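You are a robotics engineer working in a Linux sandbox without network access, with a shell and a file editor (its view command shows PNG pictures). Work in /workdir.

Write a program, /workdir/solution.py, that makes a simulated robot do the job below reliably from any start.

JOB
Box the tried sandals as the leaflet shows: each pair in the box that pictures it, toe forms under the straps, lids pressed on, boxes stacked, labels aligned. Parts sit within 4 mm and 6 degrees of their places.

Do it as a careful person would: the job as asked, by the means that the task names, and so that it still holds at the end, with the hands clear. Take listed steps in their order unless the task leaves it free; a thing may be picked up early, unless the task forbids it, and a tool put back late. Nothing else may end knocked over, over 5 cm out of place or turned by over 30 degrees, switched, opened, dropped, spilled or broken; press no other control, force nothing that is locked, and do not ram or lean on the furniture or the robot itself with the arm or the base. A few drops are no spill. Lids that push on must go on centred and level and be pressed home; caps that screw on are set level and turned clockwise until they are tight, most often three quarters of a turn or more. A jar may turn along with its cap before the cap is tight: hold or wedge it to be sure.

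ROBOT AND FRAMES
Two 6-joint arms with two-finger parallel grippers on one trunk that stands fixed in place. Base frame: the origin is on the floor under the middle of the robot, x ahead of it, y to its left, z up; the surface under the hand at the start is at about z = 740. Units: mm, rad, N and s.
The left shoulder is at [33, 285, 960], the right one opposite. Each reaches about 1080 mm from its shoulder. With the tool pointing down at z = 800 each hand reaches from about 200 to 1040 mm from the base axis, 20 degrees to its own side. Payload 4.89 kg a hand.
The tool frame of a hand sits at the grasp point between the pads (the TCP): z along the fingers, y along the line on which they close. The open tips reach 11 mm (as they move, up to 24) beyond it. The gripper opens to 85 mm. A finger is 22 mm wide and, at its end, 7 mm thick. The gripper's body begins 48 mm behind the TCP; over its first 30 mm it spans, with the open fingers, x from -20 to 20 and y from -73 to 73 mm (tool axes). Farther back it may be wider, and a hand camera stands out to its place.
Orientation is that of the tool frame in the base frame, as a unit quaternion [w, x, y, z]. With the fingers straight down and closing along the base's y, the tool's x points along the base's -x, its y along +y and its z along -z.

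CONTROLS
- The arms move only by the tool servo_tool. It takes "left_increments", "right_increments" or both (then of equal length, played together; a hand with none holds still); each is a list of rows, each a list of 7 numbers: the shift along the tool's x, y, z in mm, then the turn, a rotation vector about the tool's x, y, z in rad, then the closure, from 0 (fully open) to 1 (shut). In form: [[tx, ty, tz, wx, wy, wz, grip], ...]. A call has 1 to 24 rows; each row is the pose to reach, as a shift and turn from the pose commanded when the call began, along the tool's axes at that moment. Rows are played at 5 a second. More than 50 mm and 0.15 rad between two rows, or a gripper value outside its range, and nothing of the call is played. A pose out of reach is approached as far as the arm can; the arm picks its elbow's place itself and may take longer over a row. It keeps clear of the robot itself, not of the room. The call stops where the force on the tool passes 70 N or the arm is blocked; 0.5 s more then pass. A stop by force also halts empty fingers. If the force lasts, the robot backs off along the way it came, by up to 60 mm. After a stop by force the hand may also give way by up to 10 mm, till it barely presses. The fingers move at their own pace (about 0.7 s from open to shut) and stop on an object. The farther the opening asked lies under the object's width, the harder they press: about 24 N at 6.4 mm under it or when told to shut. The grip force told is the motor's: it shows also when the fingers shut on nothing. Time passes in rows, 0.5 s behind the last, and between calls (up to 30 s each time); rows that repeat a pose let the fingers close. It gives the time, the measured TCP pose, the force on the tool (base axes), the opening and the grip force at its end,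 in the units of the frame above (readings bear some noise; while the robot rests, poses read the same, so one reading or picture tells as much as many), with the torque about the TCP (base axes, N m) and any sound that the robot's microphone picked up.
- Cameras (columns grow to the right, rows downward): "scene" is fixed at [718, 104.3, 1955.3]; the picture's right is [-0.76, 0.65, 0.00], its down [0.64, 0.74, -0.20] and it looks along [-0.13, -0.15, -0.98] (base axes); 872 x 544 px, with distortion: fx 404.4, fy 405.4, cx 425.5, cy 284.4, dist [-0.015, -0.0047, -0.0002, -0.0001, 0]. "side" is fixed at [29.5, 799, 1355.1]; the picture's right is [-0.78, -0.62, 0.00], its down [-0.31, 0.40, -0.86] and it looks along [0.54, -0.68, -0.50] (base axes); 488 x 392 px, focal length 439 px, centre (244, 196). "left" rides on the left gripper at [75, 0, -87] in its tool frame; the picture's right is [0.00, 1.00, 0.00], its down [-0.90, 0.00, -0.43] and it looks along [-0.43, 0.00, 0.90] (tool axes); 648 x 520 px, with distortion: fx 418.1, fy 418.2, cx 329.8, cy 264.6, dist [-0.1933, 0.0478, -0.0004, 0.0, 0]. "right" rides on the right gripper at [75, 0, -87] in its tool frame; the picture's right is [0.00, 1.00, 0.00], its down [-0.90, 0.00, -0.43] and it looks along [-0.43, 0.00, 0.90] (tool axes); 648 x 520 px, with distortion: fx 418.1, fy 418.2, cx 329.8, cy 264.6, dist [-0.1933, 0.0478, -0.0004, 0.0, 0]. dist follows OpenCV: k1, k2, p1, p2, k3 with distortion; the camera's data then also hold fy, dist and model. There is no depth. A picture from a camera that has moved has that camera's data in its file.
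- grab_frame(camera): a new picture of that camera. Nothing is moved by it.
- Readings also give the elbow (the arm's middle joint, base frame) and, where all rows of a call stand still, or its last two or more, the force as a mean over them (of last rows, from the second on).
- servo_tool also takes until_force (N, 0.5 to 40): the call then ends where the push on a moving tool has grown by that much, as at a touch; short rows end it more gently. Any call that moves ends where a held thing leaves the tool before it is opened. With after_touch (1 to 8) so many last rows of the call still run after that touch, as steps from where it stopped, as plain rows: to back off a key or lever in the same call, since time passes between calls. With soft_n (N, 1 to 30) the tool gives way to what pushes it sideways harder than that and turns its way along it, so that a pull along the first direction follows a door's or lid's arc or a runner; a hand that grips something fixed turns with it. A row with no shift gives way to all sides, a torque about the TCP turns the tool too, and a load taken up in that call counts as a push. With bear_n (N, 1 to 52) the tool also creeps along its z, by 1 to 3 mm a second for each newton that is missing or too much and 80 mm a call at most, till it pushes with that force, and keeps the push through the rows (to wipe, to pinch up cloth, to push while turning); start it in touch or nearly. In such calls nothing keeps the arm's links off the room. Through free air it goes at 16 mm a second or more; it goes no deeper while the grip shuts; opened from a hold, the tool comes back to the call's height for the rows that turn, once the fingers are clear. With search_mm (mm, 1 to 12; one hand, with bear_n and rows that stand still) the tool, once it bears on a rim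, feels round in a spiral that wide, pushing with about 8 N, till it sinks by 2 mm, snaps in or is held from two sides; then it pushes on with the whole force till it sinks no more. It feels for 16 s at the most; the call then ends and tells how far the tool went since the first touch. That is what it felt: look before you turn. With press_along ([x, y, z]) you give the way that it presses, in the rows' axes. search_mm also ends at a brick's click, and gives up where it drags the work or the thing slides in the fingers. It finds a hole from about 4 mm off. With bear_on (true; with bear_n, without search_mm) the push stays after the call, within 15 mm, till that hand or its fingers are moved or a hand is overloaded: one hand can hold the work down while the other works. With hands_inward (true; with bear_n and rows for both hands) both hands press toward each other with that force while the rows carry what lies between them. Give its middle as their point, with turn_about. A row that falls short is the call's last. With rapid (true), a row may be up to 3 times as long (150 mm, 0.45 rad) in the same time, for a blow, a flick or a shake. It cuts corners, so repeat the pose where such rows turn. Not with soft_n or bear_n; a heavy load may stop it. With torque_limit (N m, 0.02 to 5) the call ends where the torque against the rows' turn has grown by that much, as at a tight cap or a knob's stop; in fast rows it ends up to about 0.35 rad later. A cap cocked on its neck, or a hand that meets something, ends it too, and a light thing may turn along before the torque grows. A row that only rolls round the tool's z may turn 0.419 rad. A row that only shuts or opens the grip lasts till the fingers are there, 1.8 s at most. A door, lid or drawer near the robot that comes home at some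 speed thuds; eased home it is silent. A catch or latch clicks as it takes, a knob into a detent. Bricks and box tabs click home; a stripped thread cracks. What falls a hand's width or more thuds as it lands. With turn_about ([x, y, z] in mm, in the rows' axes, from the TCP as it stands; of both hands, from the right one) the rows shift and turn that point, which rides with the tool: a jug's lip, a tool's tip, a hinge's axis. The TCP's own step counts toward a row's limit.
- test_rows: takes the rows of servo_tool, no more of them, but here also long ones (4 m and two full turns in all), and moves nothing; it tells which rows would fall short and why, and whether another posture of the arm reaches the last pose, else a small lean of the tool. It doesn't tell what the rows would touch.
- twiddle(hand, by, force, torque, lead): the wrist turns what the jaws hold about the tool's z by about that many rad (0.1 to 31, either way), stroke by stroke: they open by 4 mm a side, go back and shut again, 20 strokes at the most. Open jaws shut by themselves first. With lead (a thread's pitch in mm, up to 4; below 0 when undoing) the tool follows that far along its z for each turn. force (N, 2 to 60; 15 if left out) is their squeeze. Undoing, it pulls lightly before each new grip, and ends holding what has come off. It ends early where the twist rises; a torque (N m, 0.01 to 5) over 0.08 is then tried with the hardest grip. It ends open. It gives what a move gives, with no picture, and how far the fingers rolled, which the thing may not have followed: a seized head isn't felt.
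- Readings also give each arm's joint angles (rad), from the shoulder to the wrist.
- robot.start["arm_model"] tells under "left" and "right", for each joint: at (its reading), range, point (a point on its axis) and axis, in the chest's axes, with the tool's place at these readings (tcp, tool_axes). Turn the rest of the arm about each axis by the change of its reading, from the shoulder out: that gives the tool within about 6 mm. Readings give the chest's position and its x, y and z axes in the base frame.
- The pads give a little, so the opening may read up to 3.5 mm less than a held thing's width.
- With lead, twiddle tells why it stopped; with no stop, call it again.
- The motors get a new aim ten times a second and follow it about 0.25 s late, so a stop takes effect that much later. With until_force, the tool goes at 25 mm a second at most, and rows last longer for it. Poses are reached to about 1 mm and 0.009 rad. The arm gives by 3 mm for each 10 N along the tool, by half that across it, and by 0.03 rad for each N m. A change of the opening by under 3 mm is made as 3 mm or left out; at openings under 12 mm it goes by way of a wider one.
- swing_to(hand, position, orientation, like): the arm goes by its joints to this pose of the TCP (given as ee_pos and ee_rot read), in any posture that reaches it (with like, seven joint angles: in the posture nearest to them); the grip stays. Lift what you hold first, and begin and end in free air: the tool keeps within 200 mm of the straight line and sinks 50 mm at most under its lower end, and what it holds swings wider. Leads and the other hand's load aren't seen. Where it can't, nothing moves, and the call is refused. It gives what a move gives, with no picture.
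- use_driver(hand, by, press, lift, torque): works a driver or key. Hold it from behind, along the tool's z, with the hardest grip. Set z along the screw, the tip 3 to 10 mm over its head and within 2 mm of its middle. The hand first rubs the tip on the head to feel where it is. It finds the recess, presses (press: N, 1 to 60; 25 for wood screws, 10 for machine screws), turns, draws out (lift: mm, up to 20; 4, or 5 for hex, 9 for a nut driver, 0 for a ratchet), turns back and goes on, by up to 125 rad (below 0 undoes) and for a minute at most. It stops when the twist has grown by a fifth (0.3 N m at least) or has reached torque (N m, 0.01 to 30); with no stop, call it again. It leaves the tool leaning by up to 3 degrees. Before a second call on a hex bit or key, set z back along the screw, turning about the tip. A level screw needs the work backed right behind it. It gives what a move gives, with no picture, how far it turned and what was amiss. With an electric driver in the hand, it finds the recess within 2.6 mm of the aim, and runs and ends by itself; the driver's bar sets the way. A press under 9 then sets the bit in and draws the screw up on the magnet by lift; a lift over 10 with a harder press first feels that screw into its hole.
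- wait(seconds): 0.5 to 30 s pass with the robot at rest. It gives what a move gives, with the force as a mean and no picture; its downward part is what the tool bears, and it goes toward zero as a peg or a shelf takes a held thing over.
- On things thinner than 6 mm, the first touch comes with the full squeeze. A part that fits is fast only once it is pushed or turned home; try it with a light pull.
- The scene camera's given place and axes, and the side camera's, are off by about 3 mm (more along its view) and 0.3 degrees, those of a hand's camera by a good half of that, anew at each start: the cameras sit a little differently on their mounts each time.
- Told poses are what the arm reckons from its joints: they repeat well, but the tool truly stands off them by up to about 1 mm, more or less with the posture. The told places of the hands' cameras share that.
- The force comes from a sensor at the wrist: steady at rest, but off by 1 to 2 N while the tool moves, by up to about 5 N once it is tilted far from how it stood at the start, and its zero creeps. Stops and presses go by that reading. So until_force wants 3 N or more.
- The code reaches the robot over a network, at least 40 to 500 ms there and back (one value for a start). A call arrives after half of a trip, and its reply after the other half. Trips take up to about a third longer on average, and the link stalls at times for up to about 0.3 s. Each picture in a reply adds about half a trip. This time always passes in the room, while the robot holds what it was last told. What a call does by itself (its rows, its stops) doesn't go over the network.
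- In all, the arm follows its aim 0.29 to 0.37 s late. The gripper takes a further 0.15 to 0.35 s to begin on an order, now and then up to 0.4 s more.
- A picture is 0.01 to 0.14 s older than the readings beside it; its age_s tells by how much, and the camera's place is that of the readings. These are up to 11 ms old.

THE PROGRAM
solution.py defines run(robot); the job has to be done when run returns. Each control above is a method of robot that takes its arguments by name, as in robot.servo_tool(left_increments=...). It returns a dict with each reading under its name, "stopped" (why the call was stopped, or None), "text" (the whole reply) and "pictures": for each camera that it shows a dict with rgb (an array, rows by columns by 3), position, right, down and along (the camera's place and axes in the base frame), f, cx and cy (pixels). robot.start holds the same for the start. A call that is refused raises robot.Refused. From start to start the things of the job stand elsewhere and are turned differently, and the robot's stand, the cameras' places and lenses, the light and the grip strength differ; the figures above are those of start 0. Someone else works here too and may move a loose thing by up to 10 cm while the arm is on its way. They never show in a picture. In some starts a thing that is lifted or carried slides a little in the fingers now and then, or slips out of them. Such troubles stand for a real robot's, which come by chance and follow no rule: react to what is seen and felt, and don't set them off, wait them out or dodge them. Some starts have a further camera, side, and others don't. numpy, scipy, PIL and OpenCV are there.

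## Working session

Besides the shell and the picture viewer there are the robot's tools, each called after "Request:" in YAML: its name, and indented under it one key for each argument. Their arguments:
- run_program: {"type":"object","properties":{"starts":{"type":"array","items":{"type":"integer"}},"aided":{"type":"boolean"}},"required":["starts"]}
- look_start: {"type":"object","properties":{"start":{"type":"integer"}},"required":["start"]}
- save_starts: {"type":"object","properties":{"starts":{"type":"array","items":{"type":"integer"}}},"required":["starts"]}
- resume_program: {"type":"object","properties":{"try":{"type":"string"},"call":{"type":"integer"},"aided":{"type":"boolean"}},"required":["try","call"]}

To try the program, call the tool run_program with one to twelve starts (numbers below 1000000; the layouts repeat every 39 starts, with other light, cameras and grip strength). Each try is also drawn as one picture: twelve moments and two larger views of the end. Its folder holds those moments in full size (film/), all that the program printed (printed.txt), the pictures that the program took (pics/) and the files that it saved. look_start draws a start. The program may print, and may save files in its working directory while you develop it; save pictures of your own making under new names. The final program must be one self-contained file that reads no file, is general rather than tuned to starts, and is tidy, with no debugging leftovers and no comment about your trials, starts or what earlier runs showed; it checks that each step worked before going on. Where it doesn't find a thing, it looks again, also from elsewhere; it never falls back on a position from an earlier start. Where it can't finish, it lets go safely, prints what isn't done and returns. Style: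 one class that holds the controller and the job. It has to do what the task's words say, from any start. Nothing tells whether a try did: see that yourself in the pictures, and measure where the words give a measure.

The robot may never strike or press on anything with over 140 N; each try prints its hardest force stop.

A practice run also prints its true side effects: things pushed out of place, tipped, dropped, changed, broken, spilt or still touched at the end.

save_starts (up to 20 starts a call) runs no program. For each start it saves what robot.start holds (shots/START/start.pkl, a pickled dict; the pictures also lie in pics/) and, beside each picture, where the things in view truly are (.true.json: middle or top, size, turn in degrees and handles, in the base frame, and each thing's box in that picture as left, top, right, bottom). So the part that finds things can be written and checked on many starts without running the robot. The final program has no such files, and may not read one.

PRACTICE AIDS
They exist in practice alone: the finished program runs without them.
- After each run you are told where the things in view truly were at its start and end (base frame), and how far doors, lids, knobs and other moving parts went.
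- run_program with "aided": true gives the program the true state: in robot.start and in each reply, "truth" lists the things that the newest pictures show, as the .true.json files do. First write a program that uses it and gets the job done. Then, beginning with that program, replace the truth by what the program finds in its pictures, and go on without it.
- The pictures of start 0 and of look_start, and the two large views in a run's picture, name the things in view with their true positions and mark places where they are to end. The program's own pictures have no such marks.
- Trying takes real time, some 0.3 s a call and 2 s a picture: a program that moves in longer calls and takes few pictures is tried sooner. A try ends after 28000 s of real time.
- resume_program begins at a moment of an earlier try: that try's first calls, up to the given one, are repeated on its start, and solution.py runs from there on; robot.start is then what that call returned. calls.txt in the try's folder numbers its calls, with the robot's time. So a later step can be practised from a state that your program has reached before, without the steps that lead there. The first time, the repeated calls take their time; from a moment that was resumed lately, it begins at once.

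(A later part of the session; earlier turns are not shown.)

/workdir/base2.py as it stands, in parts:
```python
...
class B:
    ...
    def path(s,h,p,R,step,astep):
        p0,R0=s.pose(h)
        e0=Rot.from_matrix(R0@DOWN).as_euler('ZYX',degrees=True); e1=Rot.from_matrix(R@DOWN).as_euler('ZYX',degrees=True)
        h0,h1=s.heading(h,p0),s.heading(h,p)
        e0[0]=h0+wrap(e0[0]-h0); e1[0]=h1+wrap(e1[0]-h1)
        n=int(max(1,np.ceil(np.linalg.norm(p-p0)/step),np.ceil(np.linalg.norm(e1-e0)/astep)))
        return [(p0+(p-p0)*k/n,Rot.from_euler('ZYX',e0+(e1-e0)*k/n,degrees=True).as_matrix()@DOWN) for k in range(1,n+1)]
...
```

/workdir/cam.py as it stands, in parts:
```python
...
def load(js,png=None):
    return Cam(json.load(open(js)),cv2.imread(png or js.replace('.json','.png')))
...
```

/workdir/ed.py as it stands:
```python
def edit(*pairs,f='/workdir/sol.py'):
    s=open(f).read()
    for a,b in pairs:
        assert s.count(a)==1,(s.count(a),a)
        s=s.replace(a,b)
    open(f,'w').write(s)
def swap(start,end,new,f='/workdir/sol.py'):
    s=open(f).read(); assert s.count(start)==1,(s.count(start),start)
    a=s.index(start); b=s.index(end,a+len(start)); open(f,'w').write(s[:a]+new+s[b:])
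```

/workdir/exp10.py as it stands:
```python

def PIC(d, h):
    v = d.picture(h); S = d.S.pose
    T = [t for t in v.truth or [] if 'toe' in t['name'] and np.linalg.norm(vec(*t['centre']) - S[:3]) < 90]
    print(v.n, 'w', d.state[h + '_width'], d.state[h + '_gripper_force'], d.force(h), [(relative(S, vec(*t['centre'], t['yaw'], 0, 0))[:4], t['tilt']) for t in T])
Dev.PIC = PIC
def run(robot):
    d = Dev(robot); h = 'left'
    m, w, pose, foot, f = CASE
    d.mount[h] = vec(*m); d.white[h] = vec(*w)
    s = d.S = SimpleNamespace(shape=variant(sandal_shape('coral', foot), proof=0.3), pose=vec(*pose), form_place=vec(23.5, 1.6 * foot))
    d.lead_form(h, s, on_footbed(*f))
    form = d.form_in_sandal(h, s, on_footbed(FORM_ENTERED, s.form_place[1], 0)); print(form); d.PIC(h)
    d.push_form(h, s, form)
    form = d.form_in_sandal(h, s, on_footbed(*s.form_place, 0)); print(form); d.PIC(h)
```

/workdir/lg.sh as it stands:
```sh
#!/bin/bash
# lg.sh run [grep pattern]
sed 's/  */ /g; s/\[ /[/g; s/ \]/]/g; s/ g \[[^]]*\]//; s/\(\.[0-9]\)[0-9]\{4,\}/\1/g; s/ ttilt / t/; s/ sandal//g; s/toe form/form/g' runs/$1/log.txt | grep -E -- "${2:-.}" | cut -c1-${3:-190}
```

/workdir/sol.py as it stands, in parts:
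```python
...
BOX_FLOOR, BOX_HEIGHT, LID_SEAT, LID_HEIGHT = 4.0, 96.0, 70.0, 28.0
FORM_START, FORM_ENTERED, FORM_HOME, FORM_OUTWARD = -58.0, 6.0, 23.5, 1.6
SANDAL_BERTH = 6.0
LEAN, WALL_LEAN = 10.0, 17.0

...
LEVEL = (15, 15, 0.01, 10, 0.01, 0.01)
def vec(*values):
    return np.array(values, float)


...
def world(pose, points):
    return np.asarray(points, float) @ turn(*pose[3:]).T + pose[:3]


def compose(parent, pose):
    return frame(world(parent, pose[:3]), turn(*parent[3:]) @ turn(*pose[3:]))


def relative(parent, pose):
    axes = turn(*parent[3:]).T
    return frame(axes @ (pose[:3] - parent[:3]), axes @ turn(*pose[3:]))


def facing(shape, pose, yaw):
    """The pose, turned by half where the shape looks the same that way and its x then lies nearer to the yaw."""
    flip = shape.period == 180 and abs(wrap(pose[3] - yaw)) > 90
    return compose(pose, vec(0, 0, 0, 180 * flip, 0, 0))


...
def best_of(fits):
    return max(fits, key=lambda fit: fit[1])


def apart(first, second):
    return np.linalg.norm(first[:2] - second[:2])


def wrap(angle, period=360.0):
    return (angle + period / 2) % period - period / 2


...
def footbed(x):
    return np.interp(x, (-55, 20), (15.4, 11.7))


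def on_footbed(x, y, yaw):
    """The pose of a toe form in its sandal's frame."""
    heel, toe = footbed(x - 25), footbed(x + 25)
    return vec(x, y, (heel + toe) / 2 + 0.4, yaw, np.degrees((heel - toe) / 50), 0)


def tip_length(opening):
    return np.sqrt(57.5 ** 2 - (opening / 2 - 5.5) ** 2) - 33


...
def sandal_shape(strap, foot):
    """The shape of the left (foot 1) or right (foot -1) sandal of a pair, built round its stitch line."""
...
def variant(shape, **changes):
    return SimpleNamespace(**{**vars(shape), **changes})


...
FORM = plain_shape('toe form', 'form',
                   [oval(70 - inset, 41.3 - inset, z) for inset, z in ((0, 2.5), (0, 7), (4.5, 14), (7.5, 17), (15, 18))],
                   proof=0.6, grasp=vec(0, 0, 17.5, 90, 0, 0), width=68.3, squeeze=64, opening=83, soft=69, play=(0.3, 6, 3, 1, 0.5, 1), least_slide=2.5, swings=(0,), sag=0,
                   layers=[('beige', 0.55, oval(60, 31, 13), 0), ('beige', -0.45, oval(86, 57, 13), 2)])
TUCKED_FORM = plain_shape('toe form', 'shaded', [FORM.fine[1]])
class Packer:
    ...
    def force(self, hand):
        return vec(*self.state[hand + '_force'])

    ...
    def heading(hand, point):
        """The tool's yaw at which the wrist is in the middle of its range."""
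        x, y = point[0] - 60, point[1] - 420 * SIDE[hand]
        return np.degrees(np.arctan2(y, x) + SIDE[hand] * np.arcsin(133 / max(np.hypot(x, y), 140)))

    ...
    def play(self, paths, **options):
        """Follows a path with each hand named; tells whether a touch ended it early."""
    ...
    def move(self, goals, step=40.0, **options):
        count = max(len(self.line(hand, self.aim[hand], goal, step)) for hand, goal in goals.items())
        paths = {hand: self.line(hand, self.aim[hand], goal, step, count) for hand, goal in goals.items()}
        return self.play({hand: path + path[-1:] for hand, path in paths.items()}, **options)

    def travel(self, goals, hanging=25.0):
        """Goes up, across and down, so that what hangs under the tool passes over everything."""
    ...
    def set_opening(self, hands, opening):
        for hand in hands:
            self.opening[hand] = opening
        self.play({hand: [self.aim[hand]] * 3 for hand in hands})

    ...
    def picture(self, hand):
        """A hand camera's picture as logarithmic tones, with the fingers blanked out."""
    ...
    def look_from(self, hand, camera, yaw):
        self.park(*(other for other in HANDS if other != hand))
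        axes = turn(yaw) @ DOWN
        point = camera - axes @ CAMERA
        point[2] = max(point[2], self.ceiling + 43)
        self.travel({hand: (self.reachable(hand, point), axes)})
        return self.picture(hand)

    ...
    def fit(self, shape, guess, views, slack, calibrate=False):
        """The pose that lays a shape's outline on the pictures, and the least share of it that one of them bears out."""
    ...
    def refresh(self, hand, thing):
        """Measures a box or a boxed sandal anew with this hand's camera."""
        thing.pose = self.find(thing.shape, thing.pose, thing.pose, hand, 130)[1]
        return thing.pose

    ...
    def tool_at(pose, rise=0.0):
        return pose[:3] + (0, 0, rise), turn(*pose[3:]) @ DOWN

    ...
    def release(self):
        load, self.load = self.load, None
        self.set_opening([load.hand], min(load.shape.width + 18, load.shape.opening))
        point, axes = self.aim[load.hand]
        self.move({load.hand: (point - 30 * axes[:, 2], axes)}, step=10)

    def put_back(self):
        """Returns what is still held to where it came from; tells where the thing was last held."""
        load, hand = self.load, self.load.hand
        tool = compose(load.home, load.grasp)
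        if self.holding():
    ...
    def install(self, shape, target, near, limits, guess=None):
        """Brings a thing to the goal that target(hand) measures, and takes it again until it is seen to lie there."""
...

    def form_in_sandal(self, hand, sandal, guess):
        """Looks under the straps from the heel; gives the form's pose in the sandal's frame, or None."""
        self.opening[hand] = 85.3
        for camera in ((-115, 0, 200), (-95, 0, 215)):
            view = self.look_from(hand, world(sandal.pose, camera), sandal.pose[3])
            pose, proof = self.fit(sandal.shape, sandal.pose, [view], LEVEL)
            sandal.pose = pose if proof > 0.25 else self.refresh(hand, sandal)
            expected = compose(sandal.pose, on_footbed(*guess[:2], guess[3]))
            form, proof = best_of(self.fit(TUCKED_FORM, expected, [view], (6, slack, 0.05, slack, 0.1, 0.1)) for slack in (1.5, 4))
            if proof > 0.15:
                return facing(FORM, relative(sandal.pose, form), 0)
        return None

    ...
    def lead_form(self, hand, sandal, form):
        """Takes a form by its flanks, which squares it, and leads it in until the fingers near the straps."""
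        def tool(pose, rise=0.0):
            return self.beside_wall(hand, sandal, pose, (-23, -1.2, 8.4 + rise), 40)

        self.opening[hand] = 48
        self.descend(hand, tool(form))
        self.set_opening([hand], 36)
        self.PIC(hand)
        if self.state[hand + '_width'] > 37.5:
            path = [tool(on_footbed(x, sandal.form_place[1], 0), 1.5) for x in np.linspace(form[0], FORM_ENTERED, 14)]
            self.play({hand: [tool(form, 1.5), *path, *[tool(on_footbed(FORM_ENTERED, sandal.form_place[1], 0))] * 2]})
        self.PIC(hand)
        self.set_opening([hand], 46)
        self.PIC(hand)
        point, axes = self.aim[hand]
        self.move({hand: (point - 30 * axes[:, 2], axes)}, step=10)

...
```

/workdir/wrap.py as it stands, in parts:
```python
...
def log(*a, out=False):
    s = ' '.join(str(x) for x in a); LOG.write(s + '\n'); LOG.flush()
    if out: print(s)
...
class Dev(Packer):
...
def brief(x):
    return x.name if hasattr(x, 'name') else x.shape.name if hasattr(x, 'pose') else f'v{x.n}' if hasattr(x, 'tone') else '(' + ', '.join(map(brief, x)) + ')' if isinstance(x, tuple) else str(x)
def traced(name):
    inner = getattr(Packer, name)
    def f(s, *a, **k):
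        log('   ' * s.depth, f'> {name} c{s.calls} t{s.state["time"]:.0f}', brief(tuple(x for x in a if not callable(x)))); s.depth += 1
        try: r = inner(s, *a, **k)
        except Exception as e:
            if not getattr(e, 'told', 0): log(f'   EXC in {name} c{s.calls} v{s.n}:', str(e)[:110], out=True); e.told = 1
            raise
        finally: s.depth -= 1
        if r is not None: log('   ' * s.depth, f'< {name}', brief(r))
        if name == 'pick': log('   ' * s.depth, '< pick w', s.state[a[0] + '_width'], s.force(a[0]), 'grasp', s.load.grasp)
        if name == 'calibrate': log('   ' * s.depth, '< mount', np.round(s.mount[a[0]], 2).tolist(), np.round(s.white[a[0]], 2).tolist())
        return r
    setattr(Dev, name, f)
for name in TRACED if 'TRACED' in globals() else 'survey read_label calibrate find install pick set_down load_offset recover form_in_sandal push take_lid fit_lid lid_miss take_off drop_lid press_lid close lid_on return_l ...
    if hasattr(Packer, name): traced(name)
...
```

View /workdir/tmp/a.png

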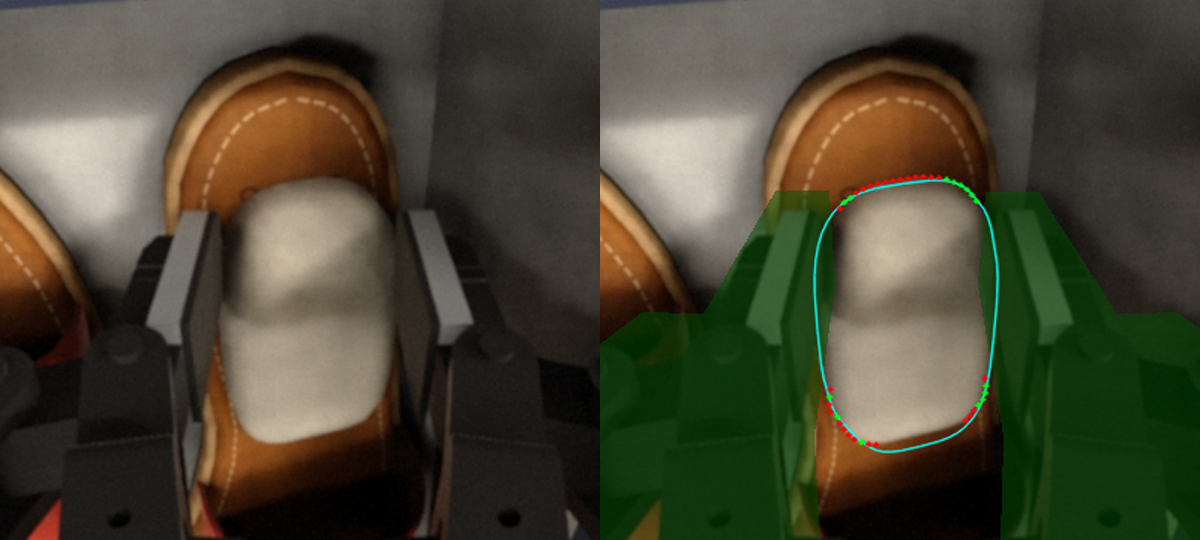

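```bash
cd /workdir && python - <<'E'
import pickle
d=pickle.load(open('/workdir/runs/053_start33/v001.pkl','rb')); print([t for t in d['truth'] if 'toe' in t['name']])
E
python - <<'E'
import sys; sys.path.insert(0,'/workdir')
from ed import *
edit(("        self.set_opening([hand], 36)\n        self.PIC(hand)\n        if self.state[hand + '_width'] > 37.5:","        self.set_opening([hand], 31)\n        self.PIC(hand)\n        if self.state[hand + '_width'] > 32:"))
E
cat sol.py wrap.py exp10.py > solution.py && cat >> solution.py <<'E'
CASE = [1.483, -1.408, -0.047, 0.102, 0.158, 0.161], [0.03, -0.06, 5.1], (439.2, 146.8, 753, 0.5, 0, 0), 1, (-59.3, 1.6, 0.3)
E
```

```text
[{'name': 'toe form', 'centre': [381.0, 148.0, 777.0], 'size': [70.0, 40.0, 18.0], 'yaw': 0.0, 'tilt': 1, 'foot_top_z': [767.0, 787.0]}, {'name': 'toe form', 'centre': [549.0, -450.0, 757.0], 'size': [70.0, 40.0, 18.0], 'yaw': -48.0, 'tilt': 15, 'foot_top_z': [738.0, 776.0]}, {'name': 'toe form', 'centre': [797.0, 402.0, 758.0], 'size': [70.0, 40.0, 18.0], 'yaw': 178.0, 'tilt': 0, 'foot_top_z': [749.0, 768.0]}, {'name': 'toe form', 'centre': [785.0, -455.0, 756.0], 'size': [70.0, 40.0, 18.0], 'yaw': 82.0, 'tilt': 12, 'foot_top_z': [740.0, 773.0]}]
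```

Request:
resume_program:
  try: "048_start33"
  call: 119
  aided: true

```text
start 33: the program ran to its end; ended at 302 s after 18 calls; force stops 0; side effects: none; picture: runs/054_start33/film.png
truly, at the start (base frame, mm): coral slide sandal middle [360.0, -457.0, 774.0], turned -151.0 degrees; toe form middle [581.0, 417.0, 758.0], turned -69.0 degrees; coral slide sandal middle [437.0, 270.0, 775.0], turned 177.0 degrees; toe form middle [549.0, -450.0, 757.0], turned -48.0 degrees; lagoon sandal box middle [440.0, -113.0, 797.0], turned -90.0 degrees; teal cross-strap sandal middle [413.0, 380.0, 774.0], turned -177.0 degrees; toe form middle [797.0, 402.0, 758.0], turned 178.0 degrees; teal cross-strap sandal middle [437.0, -280.0, 774.0], turned 3.0 degrees; toe form middle [785.0, -455.0, 756.0], turned 82.0 degrees; navy box lid middle [712.0, 167.0, 763.0], turned 180.0 degrees; navy box lid middle [712.0, -177.0, 763.0], turned 180.0 degrees; coral sandal box middle [440.0, 103.0, 797.0], turned -90.0 degrees; returns board middle [540.0, -5.0, 744.0], turned -90.0 degrees; number one cube middle [580.0, -534.0, 754.0], turned -88.0 degrees; number nine cube middle [642.0, -534.0, 754.0], turned -89.0 degrees; number three cube middle [704.0, -534.0, 754.0], turned -92.0 degrees
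truly, at the end (base frame, mm): coral slide sandal middle [439.0, 147.0, 779.0], turned 1.0 degrees; toe form middle [463.0, 150.0, 774.0], turned 0.0 degrees; coral slide sandal middle [440.0, 61.0, 779.0], turned 180.0 degrees; toe form middle [549.0, -450.0, 757.0], turned -48.0 degrees; lagoon sandal box middle [440.0, -113.0, 797.0], turned -90.0 degrees; teal cross-strap sandal middle [413.0, 380.0, 774.0], turned -177.0 degrees; toe form middle [797.0, 402.0, 758.0], turned 178.0 degrees; teal cross-strap sandal middle [437.0, -280.0, 774.0], turned 3.0 degrees; toe form middle [785.0, -455.0, 756.0], turned 82.0 degrees; navy box lid middle [712.0, 167.0, 763.0], turned -180.0 degrees; navy box lid middle [712.0, -177.0, 763.0], turned -180.0 degrees; coral sandal box middle [440.0, 103.0, 797.0], turned -90.0 degrees; returns board middle [540.0, -5.0, 744.0], turned -90.0 degrees; number one cube middle [580.0, -534.0, 754.0], turned -88.0 degrees; number nine cube middle [580.0, -596.0, 754.0], turned -94.0 degrees; number two cube middle [580.0, -658.0, 754.0], turned -85.0 degrees
1 w 35.5 16.7 [ 0.3  1.5 -1.2] [(array([-58.2,   1.7,  24. ,   0.5]), 1)]
2 w 35.5 16.3 [ 0.3  1.3 -1.5] [(array([ 6.8,  1.1, 23. , -0.5]), 3)]
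3 w 45.6 0.2 [ 0.3  1.2 -1.5] [(array([ 6.8,  1.1, 22. , -0.5]), 2)]
[ 5.4  2.  13.1 -0.1  2.2 -0. ]
5 w 85.0 0.1 [ 0.2  0.1 -0.2] [(array([ 6.8,  1. , 22. , -0.5]), 2)]
[22.1  3.4 12.7 -0.8  1.2 -0. ]
7 w 84.6 0.1 [ 0.1  0.1 -0.1] [(array([24.2,  2.9, 21. , -0.5]), 1)]
```

```bash
cd /workdir && cat > tmp/x.py <<'E'
from ed import *
edit(("FORM_START, FORM_ENTERED, FORM_HOME, FORM_OUTWARD = -58.0, 6.0, 23.5, 1.6","FORM_START, FORM_ENTERED, FORM_HOME, FORM_OUTWARD = -58.0, 10.0, 23.5, 1.6"))
swap("    def form_in_sandal(self, hand, sandal, guess):", "    # Lids\n", '''    def form_in_sandal(self, hand, sandal):
        """Looks under the straps from the heel; gives the form's pose in the sandal's frame, or None."""
        self.opening[hand] = 85.3
        for camera in ((-115, 0, 200), (-95, 0, 215)):
            view = self.look_from(hand, world(sandal.pose, camera), sandal.pose[3])
            pose, proof = self.fit(sandal.shape, sandal.pose, [view], LEVEL)
            sandal.pose = pose if proof > 0.25 else self.refresh(hand, sandal)
            guesses = (compose(sandal.pose, on_footbed(x, sandal.form_place[1], 0)) for x in np.arange(FORM_HOME, -70, -13.5))
            form, proof = best_of(self.fit(TUCKED_FORM, guess, [view], (6, 2.5, 0.05, 2.5, 0.1, 0.1)) for guess in guesses)
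            if proof > 0.15:
                return relative(sandal.pose, form)
        return None

    def beside_wall(self, hand, sandal, form, tips, opening):
        """The tool's pose with its tips at a point of a form's frame, closing across the form and leaning off the box's wall."""
        pose = compose(compose(sandal.pose, form), vec(*tips, 0, 0, WALL_LEAN))
        flip = abs(wrap(pose[3] - self.heading(hand, pose))) > 90
        return self.tool_at(compose(pose, vec(0, 0, tip_length(opening), 180 * flip, 0, 0)))

    def descend(self, hand, point, axes):
        """Comes to a pose along the tool's own axis; tells whether it got there."""
        self.travel({hand: (point - 40 * axes[:, 2], axes)})
        self.move({hand: (point, axes)}, step=5, until_force=5)
        return np.linalg.norm(self.tool(hand)[0] - point) < 3

    def lead_form(self, hand, sandal, form):
        """Takes a form by its flanks, which squares it, and leads it in until the fingers near the straps."""
        def tool(x, y, yaw=0.0, rise=0.0):
            return self.beside_wall(hand, sandal, on_footbed(x, y, yaw), (-27, -1.2, 8.4 + rise), 36)

        self.opening[hand] = 46
        with suppress(RuntimeError):
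            if self.descend(hand, *tool(*form[[0, 1, 3]])):
                self.set_opening([hand], 31.5)
                self.PIC(hand)
            if self.state[hand + '_width'] > 32.5 > self.opening[hand]:
                way = [tool(x, sandal.form_place[1], 0, 1.5) for x in np.linspace(form[0], FORM_ENTERED, 14)]
                self.play({hand: way + [tool(FORM_ENTERED, sandal.form_place[1])] * 2})
        self.PIC(hand)
        self.let_go(hand, 44)

    def push_form(self, hand, sandal, form):
        """Pushes a form the rest of its way with the side of the shut fingers."""
        def tool(x):
            return self.beside_wall(hand, sandal, vec(x, sandal.form_place[1], footbed(x - 50), 0, 0, 0), (-45.4, 0, 3.6), 0)

        self.opening[hand], home = 0, sandal.form_place[0]
        with suppress(RuntimeError):
            if self.descend(hand, *tool(form[0] - 7)):
                self.play({hand: [tool(x) for x in (*np.arange(home, form[0] - 7, -2.5)[::-1], home, home, home - 3, home - 6)]})
        self.let_go(hand, 0)

    def insert_form(self, sandal):
        start = on_footbed(FORM_START, sandal.form_place[1], 0) * (1, 1, 1, 1, 0, 1)
        hand = form = None
        for attempt in range(8):
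            if form is None:
                hand, pose = self.install(FORM, lambda hand: compose(self.refresh(hand, sandal), start), compose(sandal.pose, start), (7, 3, 5))
                form = facing(FORM, relative(sandal.pose, pose), 0)
            astray = abs(form[1] - sandal.form_place[1]) > 2 + attempt / 2
            if form[0] < FORM_ENTERED - 6 or form[0] < FORM_ENTERED + 2 and astray:
                self.lead_form(hand, sandal, form)
            else:
                self.push_form(hand, sandal, form)
            form = self.form_in_sandal(hand, sandal)
            if form is not None and form[0] > sandal.form_place[0] - 2.5:
                self.settled.append((FORM, compose(sandal.pose, form)))
                if apart(form, sandal.form_place) > 4:
                    print(f'The toe form in the {sandal.shape.name} is over 4 mm off its place.')
                return
        raise RuntimeError('the toe form does not go under the straps')

''')
edit(('''        load, self.load = self.load, None
        self.set_opening([load.hand], min(load.shape.width + 18, load.shape.opening))
        point, axes = self.aim[load.hand]
        self.move({load.hand: (point - 30 * axes[:, 2], axes)}, step=10)
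''','''        load, self.load = self.load, None
        self.let_go(load.hand, min(load.shape.width + 18, load.shape.opening))

    def let_go(self, hand, opening):
        if opening != self.opening[hand]:
            self.set_opening([hand], opening)
        point, axes = self.aim[hand]
        self.move({hand: (point - 30 * axes[:, 2], axes)}, step=10)
'''))
E
python - < tmp/x.py
cat > exp10.py <<'E'

def PIC(d, h):
    v = d.picture(h); S = d.S.pose
    T = [t for t in v.truth or [] if 'toe' in t['name'] and np.linalg.norm(vec(*t['centre']) - S[:3]) < 90]
    print(v.n, 'w', d.state[h + '_width'], d.state[h + '_gripper_force'], d.force(h), [(relative(S, vec(*t['centre'], t['yaw'], 0, 0))[:4], t['tilt']) for t in T])
Dev.PIC = PIC
def run(robot):
    d = Dev(robot); h = 'left'
    m, w, pose, foot, f = CASE
    d.mount[h] = vec(*m); d.white[h] = vec(*w)
    s = d.S = SimpleNamespace(shape=variant(sandal_shape('coral', foot), proof=0.3), pose=vec(*pose), form_place=vec(23.5, 1.6 * foot))
    d.lead_form(h, s, on_footbed(*f))
    form = d.form_in_sandal(h, s); print(form); d.PIC(h)
    d.push_form(h, s, form)
    form = d.form_in_sandal(h, s); print(form); d.PIC(h)
    d.opening[h] = 46
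    p, a = d.beside_wall(h, s, on_footbed(-20, 1.6, 0), (-27, -1.2, 8.4), 36); print(d.descend(h, p, a), d.force(h))
    for k in range(1, 16):
        d.move({h: (p + (0, k, 0), a)}); print(k, d.tool(h)[0] - p, d.force(h))
        if d.force(h)[1] < -1: break
    d.move({h: (p, a)})
E
cat sol.py wrap.py exp10.py > solution.py && cat >> solution.py <<'E'
CASE = [1.483, -1.408, -0.047, 0.102, 0.158, 0.161], [0.03, -0.06, 5.1], (439.2, 146.8, 753, 0.5, 0, 0), 1, (-59.3, 1.6, 0.3)
E
```

```text
(no output)
```

Request:
resume_program:
  try: "048_start33"
  call: 119
  aided: true

```text
start 33: the program ran to its end; ended at 316 s after 27 calls; force stops 0; side effects: none; picture: runs/055_start33/film.png
truly, at the start (base frame, mm): coral slide sandal middle [360.0, -457.0, 774.0], turned -151.0 degrees; toe form middle [581.0, 417.0, 758.0], turned -69.0 degrees; coral slide sandal middle [437.0, 270.0, 775.0], turned 177.0 degrees; toe form middle [549.0, -450.0, 757.0], turned -48.0 degrees; lagoon sandal box middle [440.0, -113.0, 797.0], turned -90.0 degrees; teal cross-strap sandal middle [413.0, 380.0, 774.0], turned -177.0 degrees; toe form middle [797.0, 402.0, 758.0], turned 178.0 degrees; teal cross-strap sandal middle [437.0, -280.0, 774.0], turned 3.0 degrees; toe form middle [785.0, -455.0, 756.0], turned 82.0 degrees; navy box lid middle [712.0, 167.0, 763.0], turned 180.0 degrees; navy box lid middle [712.0, -177.0, 763.0], turned 180.0 degrees; coral sandal box middle [440.0, 103.0, 797.0], turned -90.0 degrees; returns board middle [540.0, -5.0, 744.0], turned -90.0 degrees; number one cube middle [580.0, -534.0, 754.0], turned -88.0 degrees; number nine cube middle [642.0, -534.0, 754.0], turned -89.0 degrees; number three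 cube middle [704.0, -534.0, 754.0], turned -92.0 degrees
truly, at the end (base frame, mm): coral slide sandal middle [439.0, 150.0, 779.0], turned 0.0 degrees; toe form middle [463.0, 153.0, 774.0], turned -1.0 degrees; coral slide sandal middle [439.0, 64.0, 779.0], turned 179.0 degrees; toe form middle [549.0, -450.0, 757.0], turned -49.0 degrees; lagoon sandal box middle [440.0, -113.0, 797.0], turned -90.0 degrees; teal cross-strap sandal middle [413.0, 380.0, 774.0], turned -177.0 degrees; toe form middle [797.0, 402.0, 758.0], turned 178.0 degrees; teal cross-strap sandal middle [437.0, -280.0, 774.0], turned 3.0 degrees; toe form middle [785.0, -455.0, 756.0], turned 82.0 degrees; navy box lid middle [712.0, 167.0, 763.0], turned -180.0 degrees; navy box lid middle [712.0, -177.0, 763.0], turned -180.0 degrees; coral sandal box middle [440.0, 106.0, 797.0], turned -90.0 degrees; returns board middle [540.0, -5.0, 744.0], turned -90.0 degrees; number one cube middle [580.0, -534.0, 754.0], turned -88.0 degrees; shoe rest middle [624.0, 315.0, 511.0], turned -180.0 degrees; number nine cube middle [580.0, -596.0, 754.0], turned -94.0 degrees
1 w 34.7 10.0 [ 0.4  1.5 -1.3] [(array([-58.2,   1.7,  24. ,  -0.5]), 2)]
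2 w 34.7 9.8 [ 0.   1.6 -0.8] [(array([10.8,  2.1, 22. , -0.5]), 2)]
[ 9.7  2.4 12.7 -0.   2.7 -0. ]
4 w 85.0 0.1 [ 0.  -0.4  0.2] [(array([10.9,  1.9, 22. , -1.5]), 1)]
[22.3  3.5 12.5 -0.6  2.  -0. ]
6 w 85.0 0.0 [-0.1  0.2 -0.5] [(array([23.9,  2.8, 21. , -1.5]), 1)]
True [ 0.1  1.5 -1.4]
1 [0.  1.2 0.3] [ 0.1  1.2 -1.7]
2 [0.  1.2 0.3] [ 0.   1.1 -1.8]
3 [-0.2  3.3 -0.6] [ 0.6 -0.1 -2.4]
4 [0.4 4.  0.2] [-0.1 -0.3 -2.4]
5 [-0.2  4.5  0.5] [ 1.4 -0.6 -1.8]
6 [ 0.2  6.1 -0.3] [-0.3 -1.2 -0.4]
```

```bash
cd /workdir && cat > tmp/x.py <<'E'
from ed import *
edit(("                self.set_opening([hand], 31.5)\n                self.PIC(hand)\n","                self.set_opening([hand], 31.5)\n"),
("        self.PIC(hand)\n        self.let_go(hand, 44)","        self.let_go(hand, 42)"),
("        self.opening[hand] = 46\n","        self.opening[hand] = 44\n"),
("LEAN, WALL_LEAN = 10.0, 17.0","LEAN, WALL_LEAN = 10.0, 18.5"),("(-27, -1.2, 8.4 + rise), 36)","(-27, -1.2, 8.6 + rise), 36)"),("(-45.4, 0, 3.6)","(-45.4, 0, 3.8)"))
edit(("form_in_sandal push take_lid","form_in_sandal lead_form push_form let_go take_lid"),
("    def f(s, *a, **k):\n        log('   ' * s.depth, f'> {name} c{s.calls} t{s.state[\"time\"]:.0f}', brief(tuple(x for x in a if not callable(x))))","    def f(s, *a, **k):\n        log('   ' * s.depth, f'> {name} c{s.calls} t{s.state[\"time\"]:.0f}', brief(tuple(x for x in a if not callable(x))), *([s.state[a[0] + '_width'], s.state[a[0] + '_gripper_force'], s.force(a[0])] if name == 'let_go' else []))"),f='wrap.py')
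E
python - < tmp/x.py; cat sol.py wrap.py > solution.py
```

```text
(no output)
```

Request:
run_program:
  starts: [33,9,14,38,25,5]
  aided: true

```text
start 33: the program ran to its end; ended at 554 s after 232 calls; force stops 0; side effects: none; picture: runs/056_start33/film.png
truly, at the start (base frame, mm): coral slide sandal middle [360.0, -457.0, 774.0], turned -151.0 degrees; toe form middle [581.0, 417.0, 758.0], turned -69.0 degrees; coral slide sandal middle [437.0, 270.0, 775.0], turned 177.0 degrees; toe form middle [549.0, -450.0, 757.0], turned -48.0 degrees; lagoon sandal box middle [440.0, -113.0, 797.0], turned -90.0 degrees; teal cross-strap sandal middle [413.0, 380.0, 774.0], turned -177.0 degrees; toe form middle [797.0, 402.0, 758.0], turned 178.0 degrees; teal cross-strap sandal middle [437.0, -280.0, 774.0], turned 3.0 degrees; toe form middle [785.0, -455.0, 756.0], turned 82.0 degrees; navy box lid middle [712.0, 167.0, 763.0], turned 180.0 degrees; navy box lid middle [712.0, -177.0, 763.0], turned 180.0 degrees; coral sandal box middle [440.0, 103.0, 797.0], turned -90.0 degrees; returns board middle [540.0, -5.0, 744.0], turned -90.0 degrees; number one cube middle [580.0, -534.0, 754.0], turned -88.0 degrees; number nine cube middle [642.0, -534.0, 754.0], turned -89.0 degrees; number three cube middle [704.0, -534.0, 754.0], turned -92.0 degrees
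truly, at the end (base frame, mm): coral slide sandal middle [439.0, 146.0, 779.0], turned 0.0 degrees; toe form middle [463.0, 148.0, 774.0], turned -1.0 degrees; coral slide sandal middle [439.0, 61.0, 779.0], turned 180.0 degrees; toe form middle [549.0, -450.0, 757.0], turned -49.0 degrees; lagoon sandal box middle [440.0, -113.0, 797.0], turned -90.0 degrees; teal cross-strap sandal middle [413.0, 380.0, 774.0], turned -177.0 degrees; toe form middle [490.0, 57.0, 777.0], turned -12.0 degrees; teal cross-strap sandal middle [437.0, -280.0, 774.0], turned 3.0 degrees; toe form middle [785.0, -455.0, 756.0], turned 82.0 degrees; navy box lid middle [712.0, 167.0, 763.0], turned -180.0 degrees; navy box lid middle [712.0, -177.0, 763.0], turned -180.0 degrees; number one cube middle [580.0, -534.0, 754.0], turned -88.0 degrees; number nine cube middle [580.0, -596.0, 754.0], turned -94.0 degrees; number two cube middle [580.0, -658.0, 754.0], turned -85.0 degrees; number nine cube middle [580.0, -720.0, 754.0], turned -90.0 degrees
   EXC in insert_form c229 v61: the toe form does not go under the straps
Stopped: the toe form does not go under the straps. Not done: its toe forms, the first lid, stacking the boxes, boxing the teal pair, the teal pair's toe forms, the second lid, squaring up the stack.
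calls 232 pictures 61 time 554 cpu 25

start 9: the program ran to its end; ended at 825 s after 367 calls; force stops 0; side effects: none; picture: runs/056_start9/film.png
truly, at the start (base frame, mm): coral slide sandal middle [513.0, -440.0, 775.0], turned -3.0 degrees; toe form middle [701.0, 374.0, 758.0], turned -4.0 degrees; coral slide sandal middle [537.0, 220.0, 775.0], turned 177.0 degrees; toe form middle [704.0, -463.0, 758.0], turned 102.0 degrees; lagoon sandal box middle [540.0, -163.0, 797.0], turned -90.0 degrees; teal cross-strap sandal middle [513.0, 330.0, 774.0], turned -177.0 degrees; toe form middle [841.0, 378.0, 758.0], turned -5.0 degrees; teal cross-strap sandal middle [537.0, -330.0, 774.0], turned 3.0 degrees; toe form middle [891.0, -487.0, 758.0], turned 113.0 degrees; navy box lid middle [812.0, 117.0, 763.0], turned 180.0 degrees; navy box lid middle [812.0, -227.0, 763.0], turned 180.0 degrees; coral sandal box middle [540.0, 53.0, 797.0], turned -90.0 degrees; returns board middle [640.0, -55.0, 744.0], turned -90.0 degrees
truly, at the end (base frame, mm): coral slide sandal middle [541.0, 96.0, 779.0], turned 0.0 degrees; toe form middle [565.0, 97.0, 774.0], turned -3.0 degrees; toe form middle [489.0, 108.0, 875.0], turned 174.0 degrees; lagoon sandal box middle [542.0, 54.0, 895.0], turned -91.0 degrees; teal cross-strap sandal middle [542.0, 99.0, 876.0], turned -1.0 degrees; toe form middle [516.0, 10.0, 774.0], turned 179.0 degrees; teal cross-strap sandal middle [542.0, 11.0, 876.0], turned 179.0 degrees; toe form middle [891.0, -487.0, 758.0], turned 113.0 degrees; navy box lid middle [541.0, 53.0, 833.0], turned -90.0 degrees; navy box lid middle [812.0, -227.0, 763.0], turned 180.0 degrees
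   EXC in insert_form c365 v105: the toe form does not go under the straps
Stopped: the toe form does not go under the straps. Not done: the teal pair's toe forms, the second lid, squaring up the stack.
calls 367 pictures 105 time 824 cpu 44

start 14: the program ran to its end; ended at 1083 s after 440 calls; force stops 0; side effects: none; picture: runs/056_start14/film.png
truly, at the start (base frame, mm): coral slide sandal middle [454.0, -471.0, 775.0], turned 0.0 degrees; toe form middle [637.0, 324.0, 758.0], turned -79.0 degrees; coral slide sandal middle [487.0, 221.0, 775.0], turned 177.0 degrees; toe form middle [633.0, -427.0, 758.0], turned -27.0 degrees; lagoon sandal box middle [490.0, -163.0, 797.0], turned -90.0 degrees; teal cross-strap sandal middle [440.0, 354.0, 774.0], turned -176.0 degrees; toe form middle [721.0, 343.0, 758.0], turned -138.0 degrees; teal cross-strap sandal middle [487.0, -330.0, 774.0], turned 3.0 degrees; toe form middle [802.0, -492.0, 758.0], turned -11.0 degrees; navy box lid middle [762.0, 117.0, 763.0], turned -180.0 degrees; navy box lid middle [762.0, -227.0, 763.0], turned -180.0 degrees; coral sandal box middle [490.0, 53.0, 797.0], turned -90.0 degrees; number one cube middle [630.0, -584.0, 754.0], turned -88.0 degrees; number nine cube middle [692.0, -584.0, 754.0], turned -89.0 degrees; returns board middle [590.0, -55.0, 744.0], turned -90.0 degrees; number three cube middle [754.0, -584.0, 754.0], turned -92.0 degrees
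truly, at the end (base frame, mm): coral slide sandal middle [490.0, 96.0, 779.0], turned 0.0 degrees; toe form middle [516.0, 98.0, 774.0], turned 0.0 degrees; toe form middle [518.0, 94.0, 872.0], turned 0.0 degrees; lagoon sandal box middle [492.0, 49.0, 895.0], turned -91.0 degrees; teal cross-strap sandal middle [493.0, 93.0, 876.0], turned -1.0 degrees; toe form middle [466.0, 9.0, 774.0], turned 180.0 degrees; teal cross-strap sandal middle [491.0, 6.0, 876.0], turned 178.0 degrees; toe form middle [539.0, 2.0, 875.0], turned -16.0 degrees; navy box lid middle [490.0, 52.0, 833.0], turned -90.0 degrees; navy box lid middle [762.0, -227.0, 763.0], turned -180.0 degrees; number one cube middle [630.0, -584.0, 754.0], turned -88.0 degrees
   EXC in insert_form c437 v120: the toe form does not go under the straps
Stopped: the toe form does not go under the straps. Not done: the teal pair's toe forms, the second lid, squaring up the stack.
calls 440 pictures 120 time 1083 cpu 47

start 38: the program ran to its end; ended at 979 s after 409 calls; force stops 0; side effects: none; picture: runs/056_start38/film.png
truly, at the start (base frame, mm): coral slide sandal middle [501.0, -405.0, 774.0], turned -143.0 degrees; toe form middle [765.0, 458.0, 758.0], turned -47.0 degrees; coral slide sandal middle [587.0, 320.0, 775.0], turned 177.0 degrees; toe form middle [759.0, -353.0, 758.0], turned 56.0 degrees; lagoon sandal box middle [590.0, -63.0, 797.0], turned -90.0 degrees; teal cross-strap sandal middle [563.0, 430.0, 774.0], turned -177.0 degrees; toe form middle [905.0, 458.0, 758.0], turned -70.0 degrees; teal cross-strap sandal middle [587.0, -230.0, 774.0], turned 3.0 degrees; toe form middle [927.0, -369.0, 758.0], turned -10.0 degrees; navy box lid middle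 [862.0, 217.0, 763.0], turned 180.0 degrees; navy box lid middle [862.0, -127.0, 763.0], turned 180.0 degrees; coral sandal box middle [590.0, 153.0, 797.0], turned -90.0 degrees; returns board middle [690.0, 45.0, 744.0], turned -90.0 degrees
truly, at the end (base frame, mm): coral slide sandal middle [590.0, 195.0, 779.0], turned 1.0 degrees; toe form middle [615.0, 198.0, 774.0], turned 3.0 degrees; coral slide sandal middle [590.0, 110.0, 779.0], turned 179.0 degrees; toe form middle [538.0, 205.0, 875.0], turned 175.0 degrees; lagoon sandal box middle [591.0, 153.0, 895.0], turned -90.0 degrees; teal cross-strap sandal middle [592.0, 198.0, 876.0], turned -1.0 degrees; toe form middle [567.0, 110.0, 774.0], turned 180.0 degrees; teal cross-strap sandal middle [592.0, 110.0, 876.0], turned 180.0 degrees; toe form middle [927.0, -369.0, 758.0], turned -10.0 degrees; navy box lid middle [591.0, 153.0, 833.0], turned -90.0 degrees; navy box lid middle [862.0, -127.0, 763.0], turned 180.0 degrees
   EXC in set_down c102 v39: stopped in row 9 (left hand): the held thing left the tool; the commanded pose is now the measured one
   EXC in insert_form c407 v117: the toe form does not go under the straps
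Stopped: the toe form does not go under the straps. Not done: the teal pair's toe forms, the second lid, squaring up the stack.
calls 409 pictures 117 time 978 cpu 45

start 25: the program ran to its end; ended at 398 s after 180 calls; force stops 0; side effects: none; picture: runs/056_start25/film.png
truly, at the start (base frame, mm): coral slide sandal middle [363.0, -489.0, 775.0], turned -3.0 degrees; toe form middle [587.0, 326.0, 758.0], turned 170.0 degrees; coral slide sandal middle [387.0, 171.0, 775.0], turned 177.0 degrees; toe form middle [552.0, -529.0, 758.0], turned 113.0 degrees; lagoon sandal box middle [390.0, -213.0, 797.0], turned -90.0 degrees; teal cross-strap sandal middle [350.0, 311.0, 774.0], turned 166.0 degrees; toe form middle [765.0, 308.0, 756.0], turned 68.0 degrees; teal cross-strap sandal middle [387.0, -380.0, 774.0], turned 3.0 degrees; toe form middle [738.0, -526.0, 758.0], turned 21.0 degrees; navy box lid middle [662.0, 67.0, 763.0], turned -180.0 degrees; navy box lid middle [662.0, -277.0, 763.0], turned -180.0 degrees; number one cube middle [530.0, -634.0, 754.0], turned -88.0 degrees; coral sandal box middle [390.0, 3.0, 797.0], turned -90.0 degrees; number nine cube middle [592.0, -634.0, 754.0], turned -89.0 degrees; boxing leaflet middle [878.0, -91.0, 873.0], turned -90.0 degrees; number three cube middle [654.0, -634.0, 754.0], turned -92.0 degrees
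truly, at the end (base frame, mm): coral slide sandal middle [388.0, 50.0, 779.0], turned -1.0 degrees; toe form middle [334.0, 57.0, 777.0], turned 172.0 degrees; coral slide sandal middle [387.0, -35.0, 779.0], turned 178.0 degrees; toe form middle [552.0, -529.0, 758.0], turned 113.0 degrees; lagoon sandal box middle [390.0, -213.0, 797.0], turned -90.0 degrees; teal cross-strap sandal middle [350.0, 311.0, 774.0], turned 166.0 degrees; toe form middle [765.0, 308.0, 756.0], turned 68.0 degrees; teal cross-strap sandal middle [387.0, -380.0, 774.0], turned 3.0 degrees; toe form middle [738.0, -526.0, 758.0], turned 21.0 degrees; navy box lid middle [662.0, 67.0, 763.0], turned -180.0 degrees; navy box lid middle [662.0, -277.0, 763.0], turned -180.0 degrees; number one cube middle [530.0, -634.0, 754.0], turned -88.0 degrees; number nine cube middle [530.0, -696.0, 754.0], turned -94.0 degrees; number nine cube middle [592.0, -634.0, 754.0], turned -89.0 degrees; number two cube middle [530.0, -758.0, 754.0], turned -85.0 degrees; number two cube middle [592.0, -696.0, 754.0], turned -98.0 degrees
   EXC in pick c74 v30: the coral right sandal has moved
   EXC in insert_form c178 v55: the toe form does not go under the straps
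Stopped: the toe form does not go under the straps. Not done: its toe forms, the first lid, stacking the boxes, boxing the teal pair, the teal pair's toe forms, the second lid, squaring up the stack.
calls 180 pictures 55 time 398 cpu 23

start 5: the program ran to its end; ended at 386 s after 174 calls; force stops 0; side effects: none; picture: runs/056_start5/film.png
truly, at the start (base frame, mm): coral slide sandal middle [463.0, -489.0, 775.0], turned -3.0 degrees; toe form middle [650.0, 316.0, 758.0], turned 100.0 degrees; coral slide sandal middle [487.0, 171.0, 775.0], turned 177.0 degrees; toe form middle [630.0, -518.0, 758.0], turned -71.0 degrees; lagoon sandal box middle [490.0, -213.0, 797.0], turned -90.0 degrees; teal cross-strap sandal middle [463.0, 280.0, 774.0], turned -177.0 degrees; toe form middle [822.0, 350.0, 754.0], turned 180.0 degrees; teal cross-strap sandal middle [487.0, -380.0, 774.0], turned 3.0 degrees; toe form middle [865.0, -511.0, 756.0], turned 144.0 degrees; navy box lid middle [762.0, 67.0, 763.0], turned -180.0 degrees; navy box lid middle [762.0, -277.0, 763.0], turned -180.0 degrees; coral sandal box middle [490.0, 3.0, 797.0], turned -90.0 degrees; returns board middle [590.0, -105.0, 744.0], turned -90.0 degrees; number one cube middle [630.0, -634.0, 754.0], turned -88.0 degrees; number nine cube middle [692.0, -634.0, 754.0], turned -89.0 degrees; number nine cube middle [630.0, -696.0, 754.0], turned -94.0 degrees
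truly, at the end (base frame, mm): coral slide sandal middle [490.0, 46.0, 779.0], turned 0.0 degrees; toe form middle [438.0, 52.0, 777.0], turned 174.0 degrees; coral slide sandal middle [490.0, -39.0, 779.0], turned 179.0 degrees; toe form middle [630.0, -518.0, 758.0], turned -71.0 degrees; lagoon sandal box middle [490.0, -213.0, 797.0], turned -90.0 degrees; teal cross-strap sandal middle [463.0, 280.0, 774.0], turned -177.0 degrees; toe form middle [822.0, 350.0, 754.0], turned 180.0 degrees; teal cross-strap sandal middle [487.0, -380.0, 774.0], turned 3.0 degrees; toe form middle [865.0, -511.0, 756.0], turned 144.0 degrees; navy box lid middle [762.0, 67.0, 763.0], turned -180.0 degrees; navy box lid middle [762.0, -277.0, 763.0], turned -180.0 degrees
   EXC in insert_form c172 v51: the toe form does not go under the straps
Stopped: the toe form does not go under the straps. Not done: its toe forms, the first lid, stacking the boxes, boxing the teal pair, the teal pair's toe forms, the second lid, squaring up the stack.
calls 174 pictures 51 time 386 cpu 22
```

```bash
cd /workdir && for r in 5 33 9 14 38 25; do echo == $r; ./lg.sh 056_start$r "insert_form|lead_form|let_go|push_form|< form_in|!s" 150 | awk '/insert_form/{c=1} c' | grep -v "let_go.*\(left\|right\), [5-9][0-9]" | sed 's/^ *//; s/c[0-9]* t[0-9]* //; s/(\(left\|right\), \(coral\|teal\) \(left\|right\),/(\1/; s/stopped in row/row/; s/the force on the tool changed.*//' | head -${N:-14}; done
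```

```text
== 5
> insert_form (coral left)
> lead_form (left [-58.6 0.7 15.3 0.1 -0. 0.])
> let_go (left, 42) 32.5 2.2 [0.1 -1.4 3.3]
< form_in_sandal [-58.3 2.5 15.4 -0.8 2. -0.]
> lead_form (left [-58.3 2.5 15.4 -0.8 2. -0.])
> let_go (left, 42) 30.7 1.7 [0.4 -1.3 3.1]
< form_in_sandal [-58. 4.2 15.4 -1. 2. -0.]
> lead_form (left [-58. 4.2 15.4 -1. 2. -0.])
> let_go (left, 42) 31.6 2.8 [-0.1 -1. 3.9]
< form_in_sandal [-57.7 4.9 15.2 -2. 1.3 -0.]
> lead_form (left [-57.7 4.9 15.2 -2. 1.3 -0.])
> let_go (left, 42) 32.5 1.9 [0. -1.4 3.7]
< form_in_sandal [-57.3 5.5 15.4 -2.3 2. -0.1]
> lead_form (left [-57.3 5.5 15.4 -2.3 2. -0.1])
== 33
> insert_form (coral left)
!stop 110 row 3 (left hand): 
> lead_form (left [-58.7 3.1 15.3 0.2 -0. 0.])
> let_go (left, 42) 34.3 9.6 [0. 1.7 -1.1]
< form_in_sandal [8.8 2.3 12.7 -0.7 2.7 -0.]
> push_form (left [8.8 2.3 12.7 -0.7 2.7 -0.])
> let_go (left, 0) 0.0 28.4 [0.9 1.5 -2.1]
< form_in_sandal [21.8 2.8 12.7 -0.4 1.2 -0.]
> insert_form (coral right)
> lead_form (left [-57.7 -2.3 15.3 0.3 -0. 0.])
> let_go (left, 42) 31.6 0.0 [0. -1.6 2.9]
< form_in_sandal [-56.2 -0.8 15.3 -3. 2. -0.1]
> lead_form (left [-56.2 -0.8 15.3 -3. 2. -0.1])
> let_go (left, 42) 31.2 0.2 [-0.6 -2. 2.2]
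== 9
> insert_form (coral left)
> lead_form (left [-57.9 1.6 15.3 0.9 -0. 0.])
> let_go (left, 42) 34.4 9.9 [-0.8 0.2 0.4]
< form_in_sandal [10.4 1.9 13. -0.2 2. -0.]
> push_form (left [10.4 1.9 13. -0.2 2. -0.])
> let_go (left, 0) 0.0 24.9 [-0.4 0.4 0.]
< form_in_sandal [23.2 2.4 12.6 -0.3 1.2 -0.]
> insert_form (coral right)
!stop 150 row 5 (left hand): 
> lead_form (left [-56.8 -0.9 15.3 -0.1 -0. 0.])
> let_go (left, 42) 34.4 12.3 [-0.3 0.3 -0.1]
< form_in_sandal [11.1 -0.8 12.6 -0.2 2.7 -0.]
> push_form (left [11.1 -0.8 12.6 -0.2 2.7 -0.])
> let_go (left, 0) 0.0 27.9 [-0.4 0.4 -0.1]
== 14
> insert_form (coral left)
!stop 107 row 4 (left hand): 
> lead_form (left [-57.5 2.1 15.3 0.1 -0. 0.])
> let_go (left, 42) 35.1 7.3 [-0.7 0. -0.1]
< form_in_sandal [9.3 1.9 12.7 -0.6 2.7 -0.]
> push_form (left [9.3 1.9 12.7 -0.6 2.7 -0.])
> let_go (left, 0) 0.0 16.9 [-0.7 -0.7 -0.5]
< form_in_sandal [24. 2.4 12.6 -0.4 1.2 -0.]
> insert_form (coral right)
> lead_form (left [-58.4 -1.8 15.3 -0.9 -0. 0.])
> let_go (left, 42) 35.1 7.6 [0.1 0.5 0.1]
< form_in_sandal [11.5 -0.7 12.6 -0.1 2.7 -0.]
> push_form (left [11.5 -0.7 12.6 -0.1 2.7 -0.])
> let_go (left, 0) 0.0 16.7 [-0.2 0.4 -0.7]
== 38
> insert_form (coral left)
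!stop 102 row 9 (left hand): the held thing left the tool; the commanded pose is now the measured one ('l', [706.6, 392.6, 890.7], [0.0, 0
!stop 124 row 4 (left hand): 
> lead_form (left [-57.7 3.1 15.3 0.3 -0. 0.])
> let_go (left, 42) 34.9 18.6 [-0.3 -0.7 0.5]
< form_in_sandal [9.7 2. 12.7 -0.1 2.7 -0.]
> push_form (left [9.7 2. 12.7 -0.1 2.7 -0.])
> let_go (left, 0) 0.0 35.3 [-0.1 0. -0.3]
< form_in_sandal [23.9 2.5 12.5 -0.1 2. -0.]
> insert_form (coral right)
!stop 163 row 4 (left hand): 
> lead_form (left [-57.9 1.2 15.3 -0.3 -0. 0.])
> let_go (left, 42) 34.9 18.9 [-0.5 0. 0.6]
< form_in_sandal [11.9 -0.5 12.9 -0.4 2. -0.]
== 25
> insert_form (coral left)
> lead_form (left [-58.1 0.6 15.3 1.7 -0. -0.])
> let_go (left, 42) 31.9 1.9 [0. -1.9 2.7]
< form_in_sandal [-57.5 2.2 15.4 -0.6 2. -0.]
> lead_form (left [-57.5 2.2 15.4 -0.6 2. -0.])
> let_go (left, 42) 31.7 1.4 [0.5 -2.2 2.4]
< form_in_sandal [-56.6 4. 15.4 -3.2 2. -0.1]
> lead_form (left [-56.6 4. 15.4 -3.2 2. -0.1])
> let_go (left, 42) 29.5 1.1 [0. -2.6 4.]
!short 145 left [306.1 33. 830.1] [306.8 34.5 827.7] [0.5 -1.1 0.]
< form_in_sandal [-55.3 5.9 15.3 -5.2 2. -0.2]
> lead_form (left [-55.3 5.9 15.3 -5.2 2. -0.2])
!stop 149 row 10 (left hand): 
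> let_go (left, 42) 44.4 0.1 [0.7 -0.5 0.1]
```

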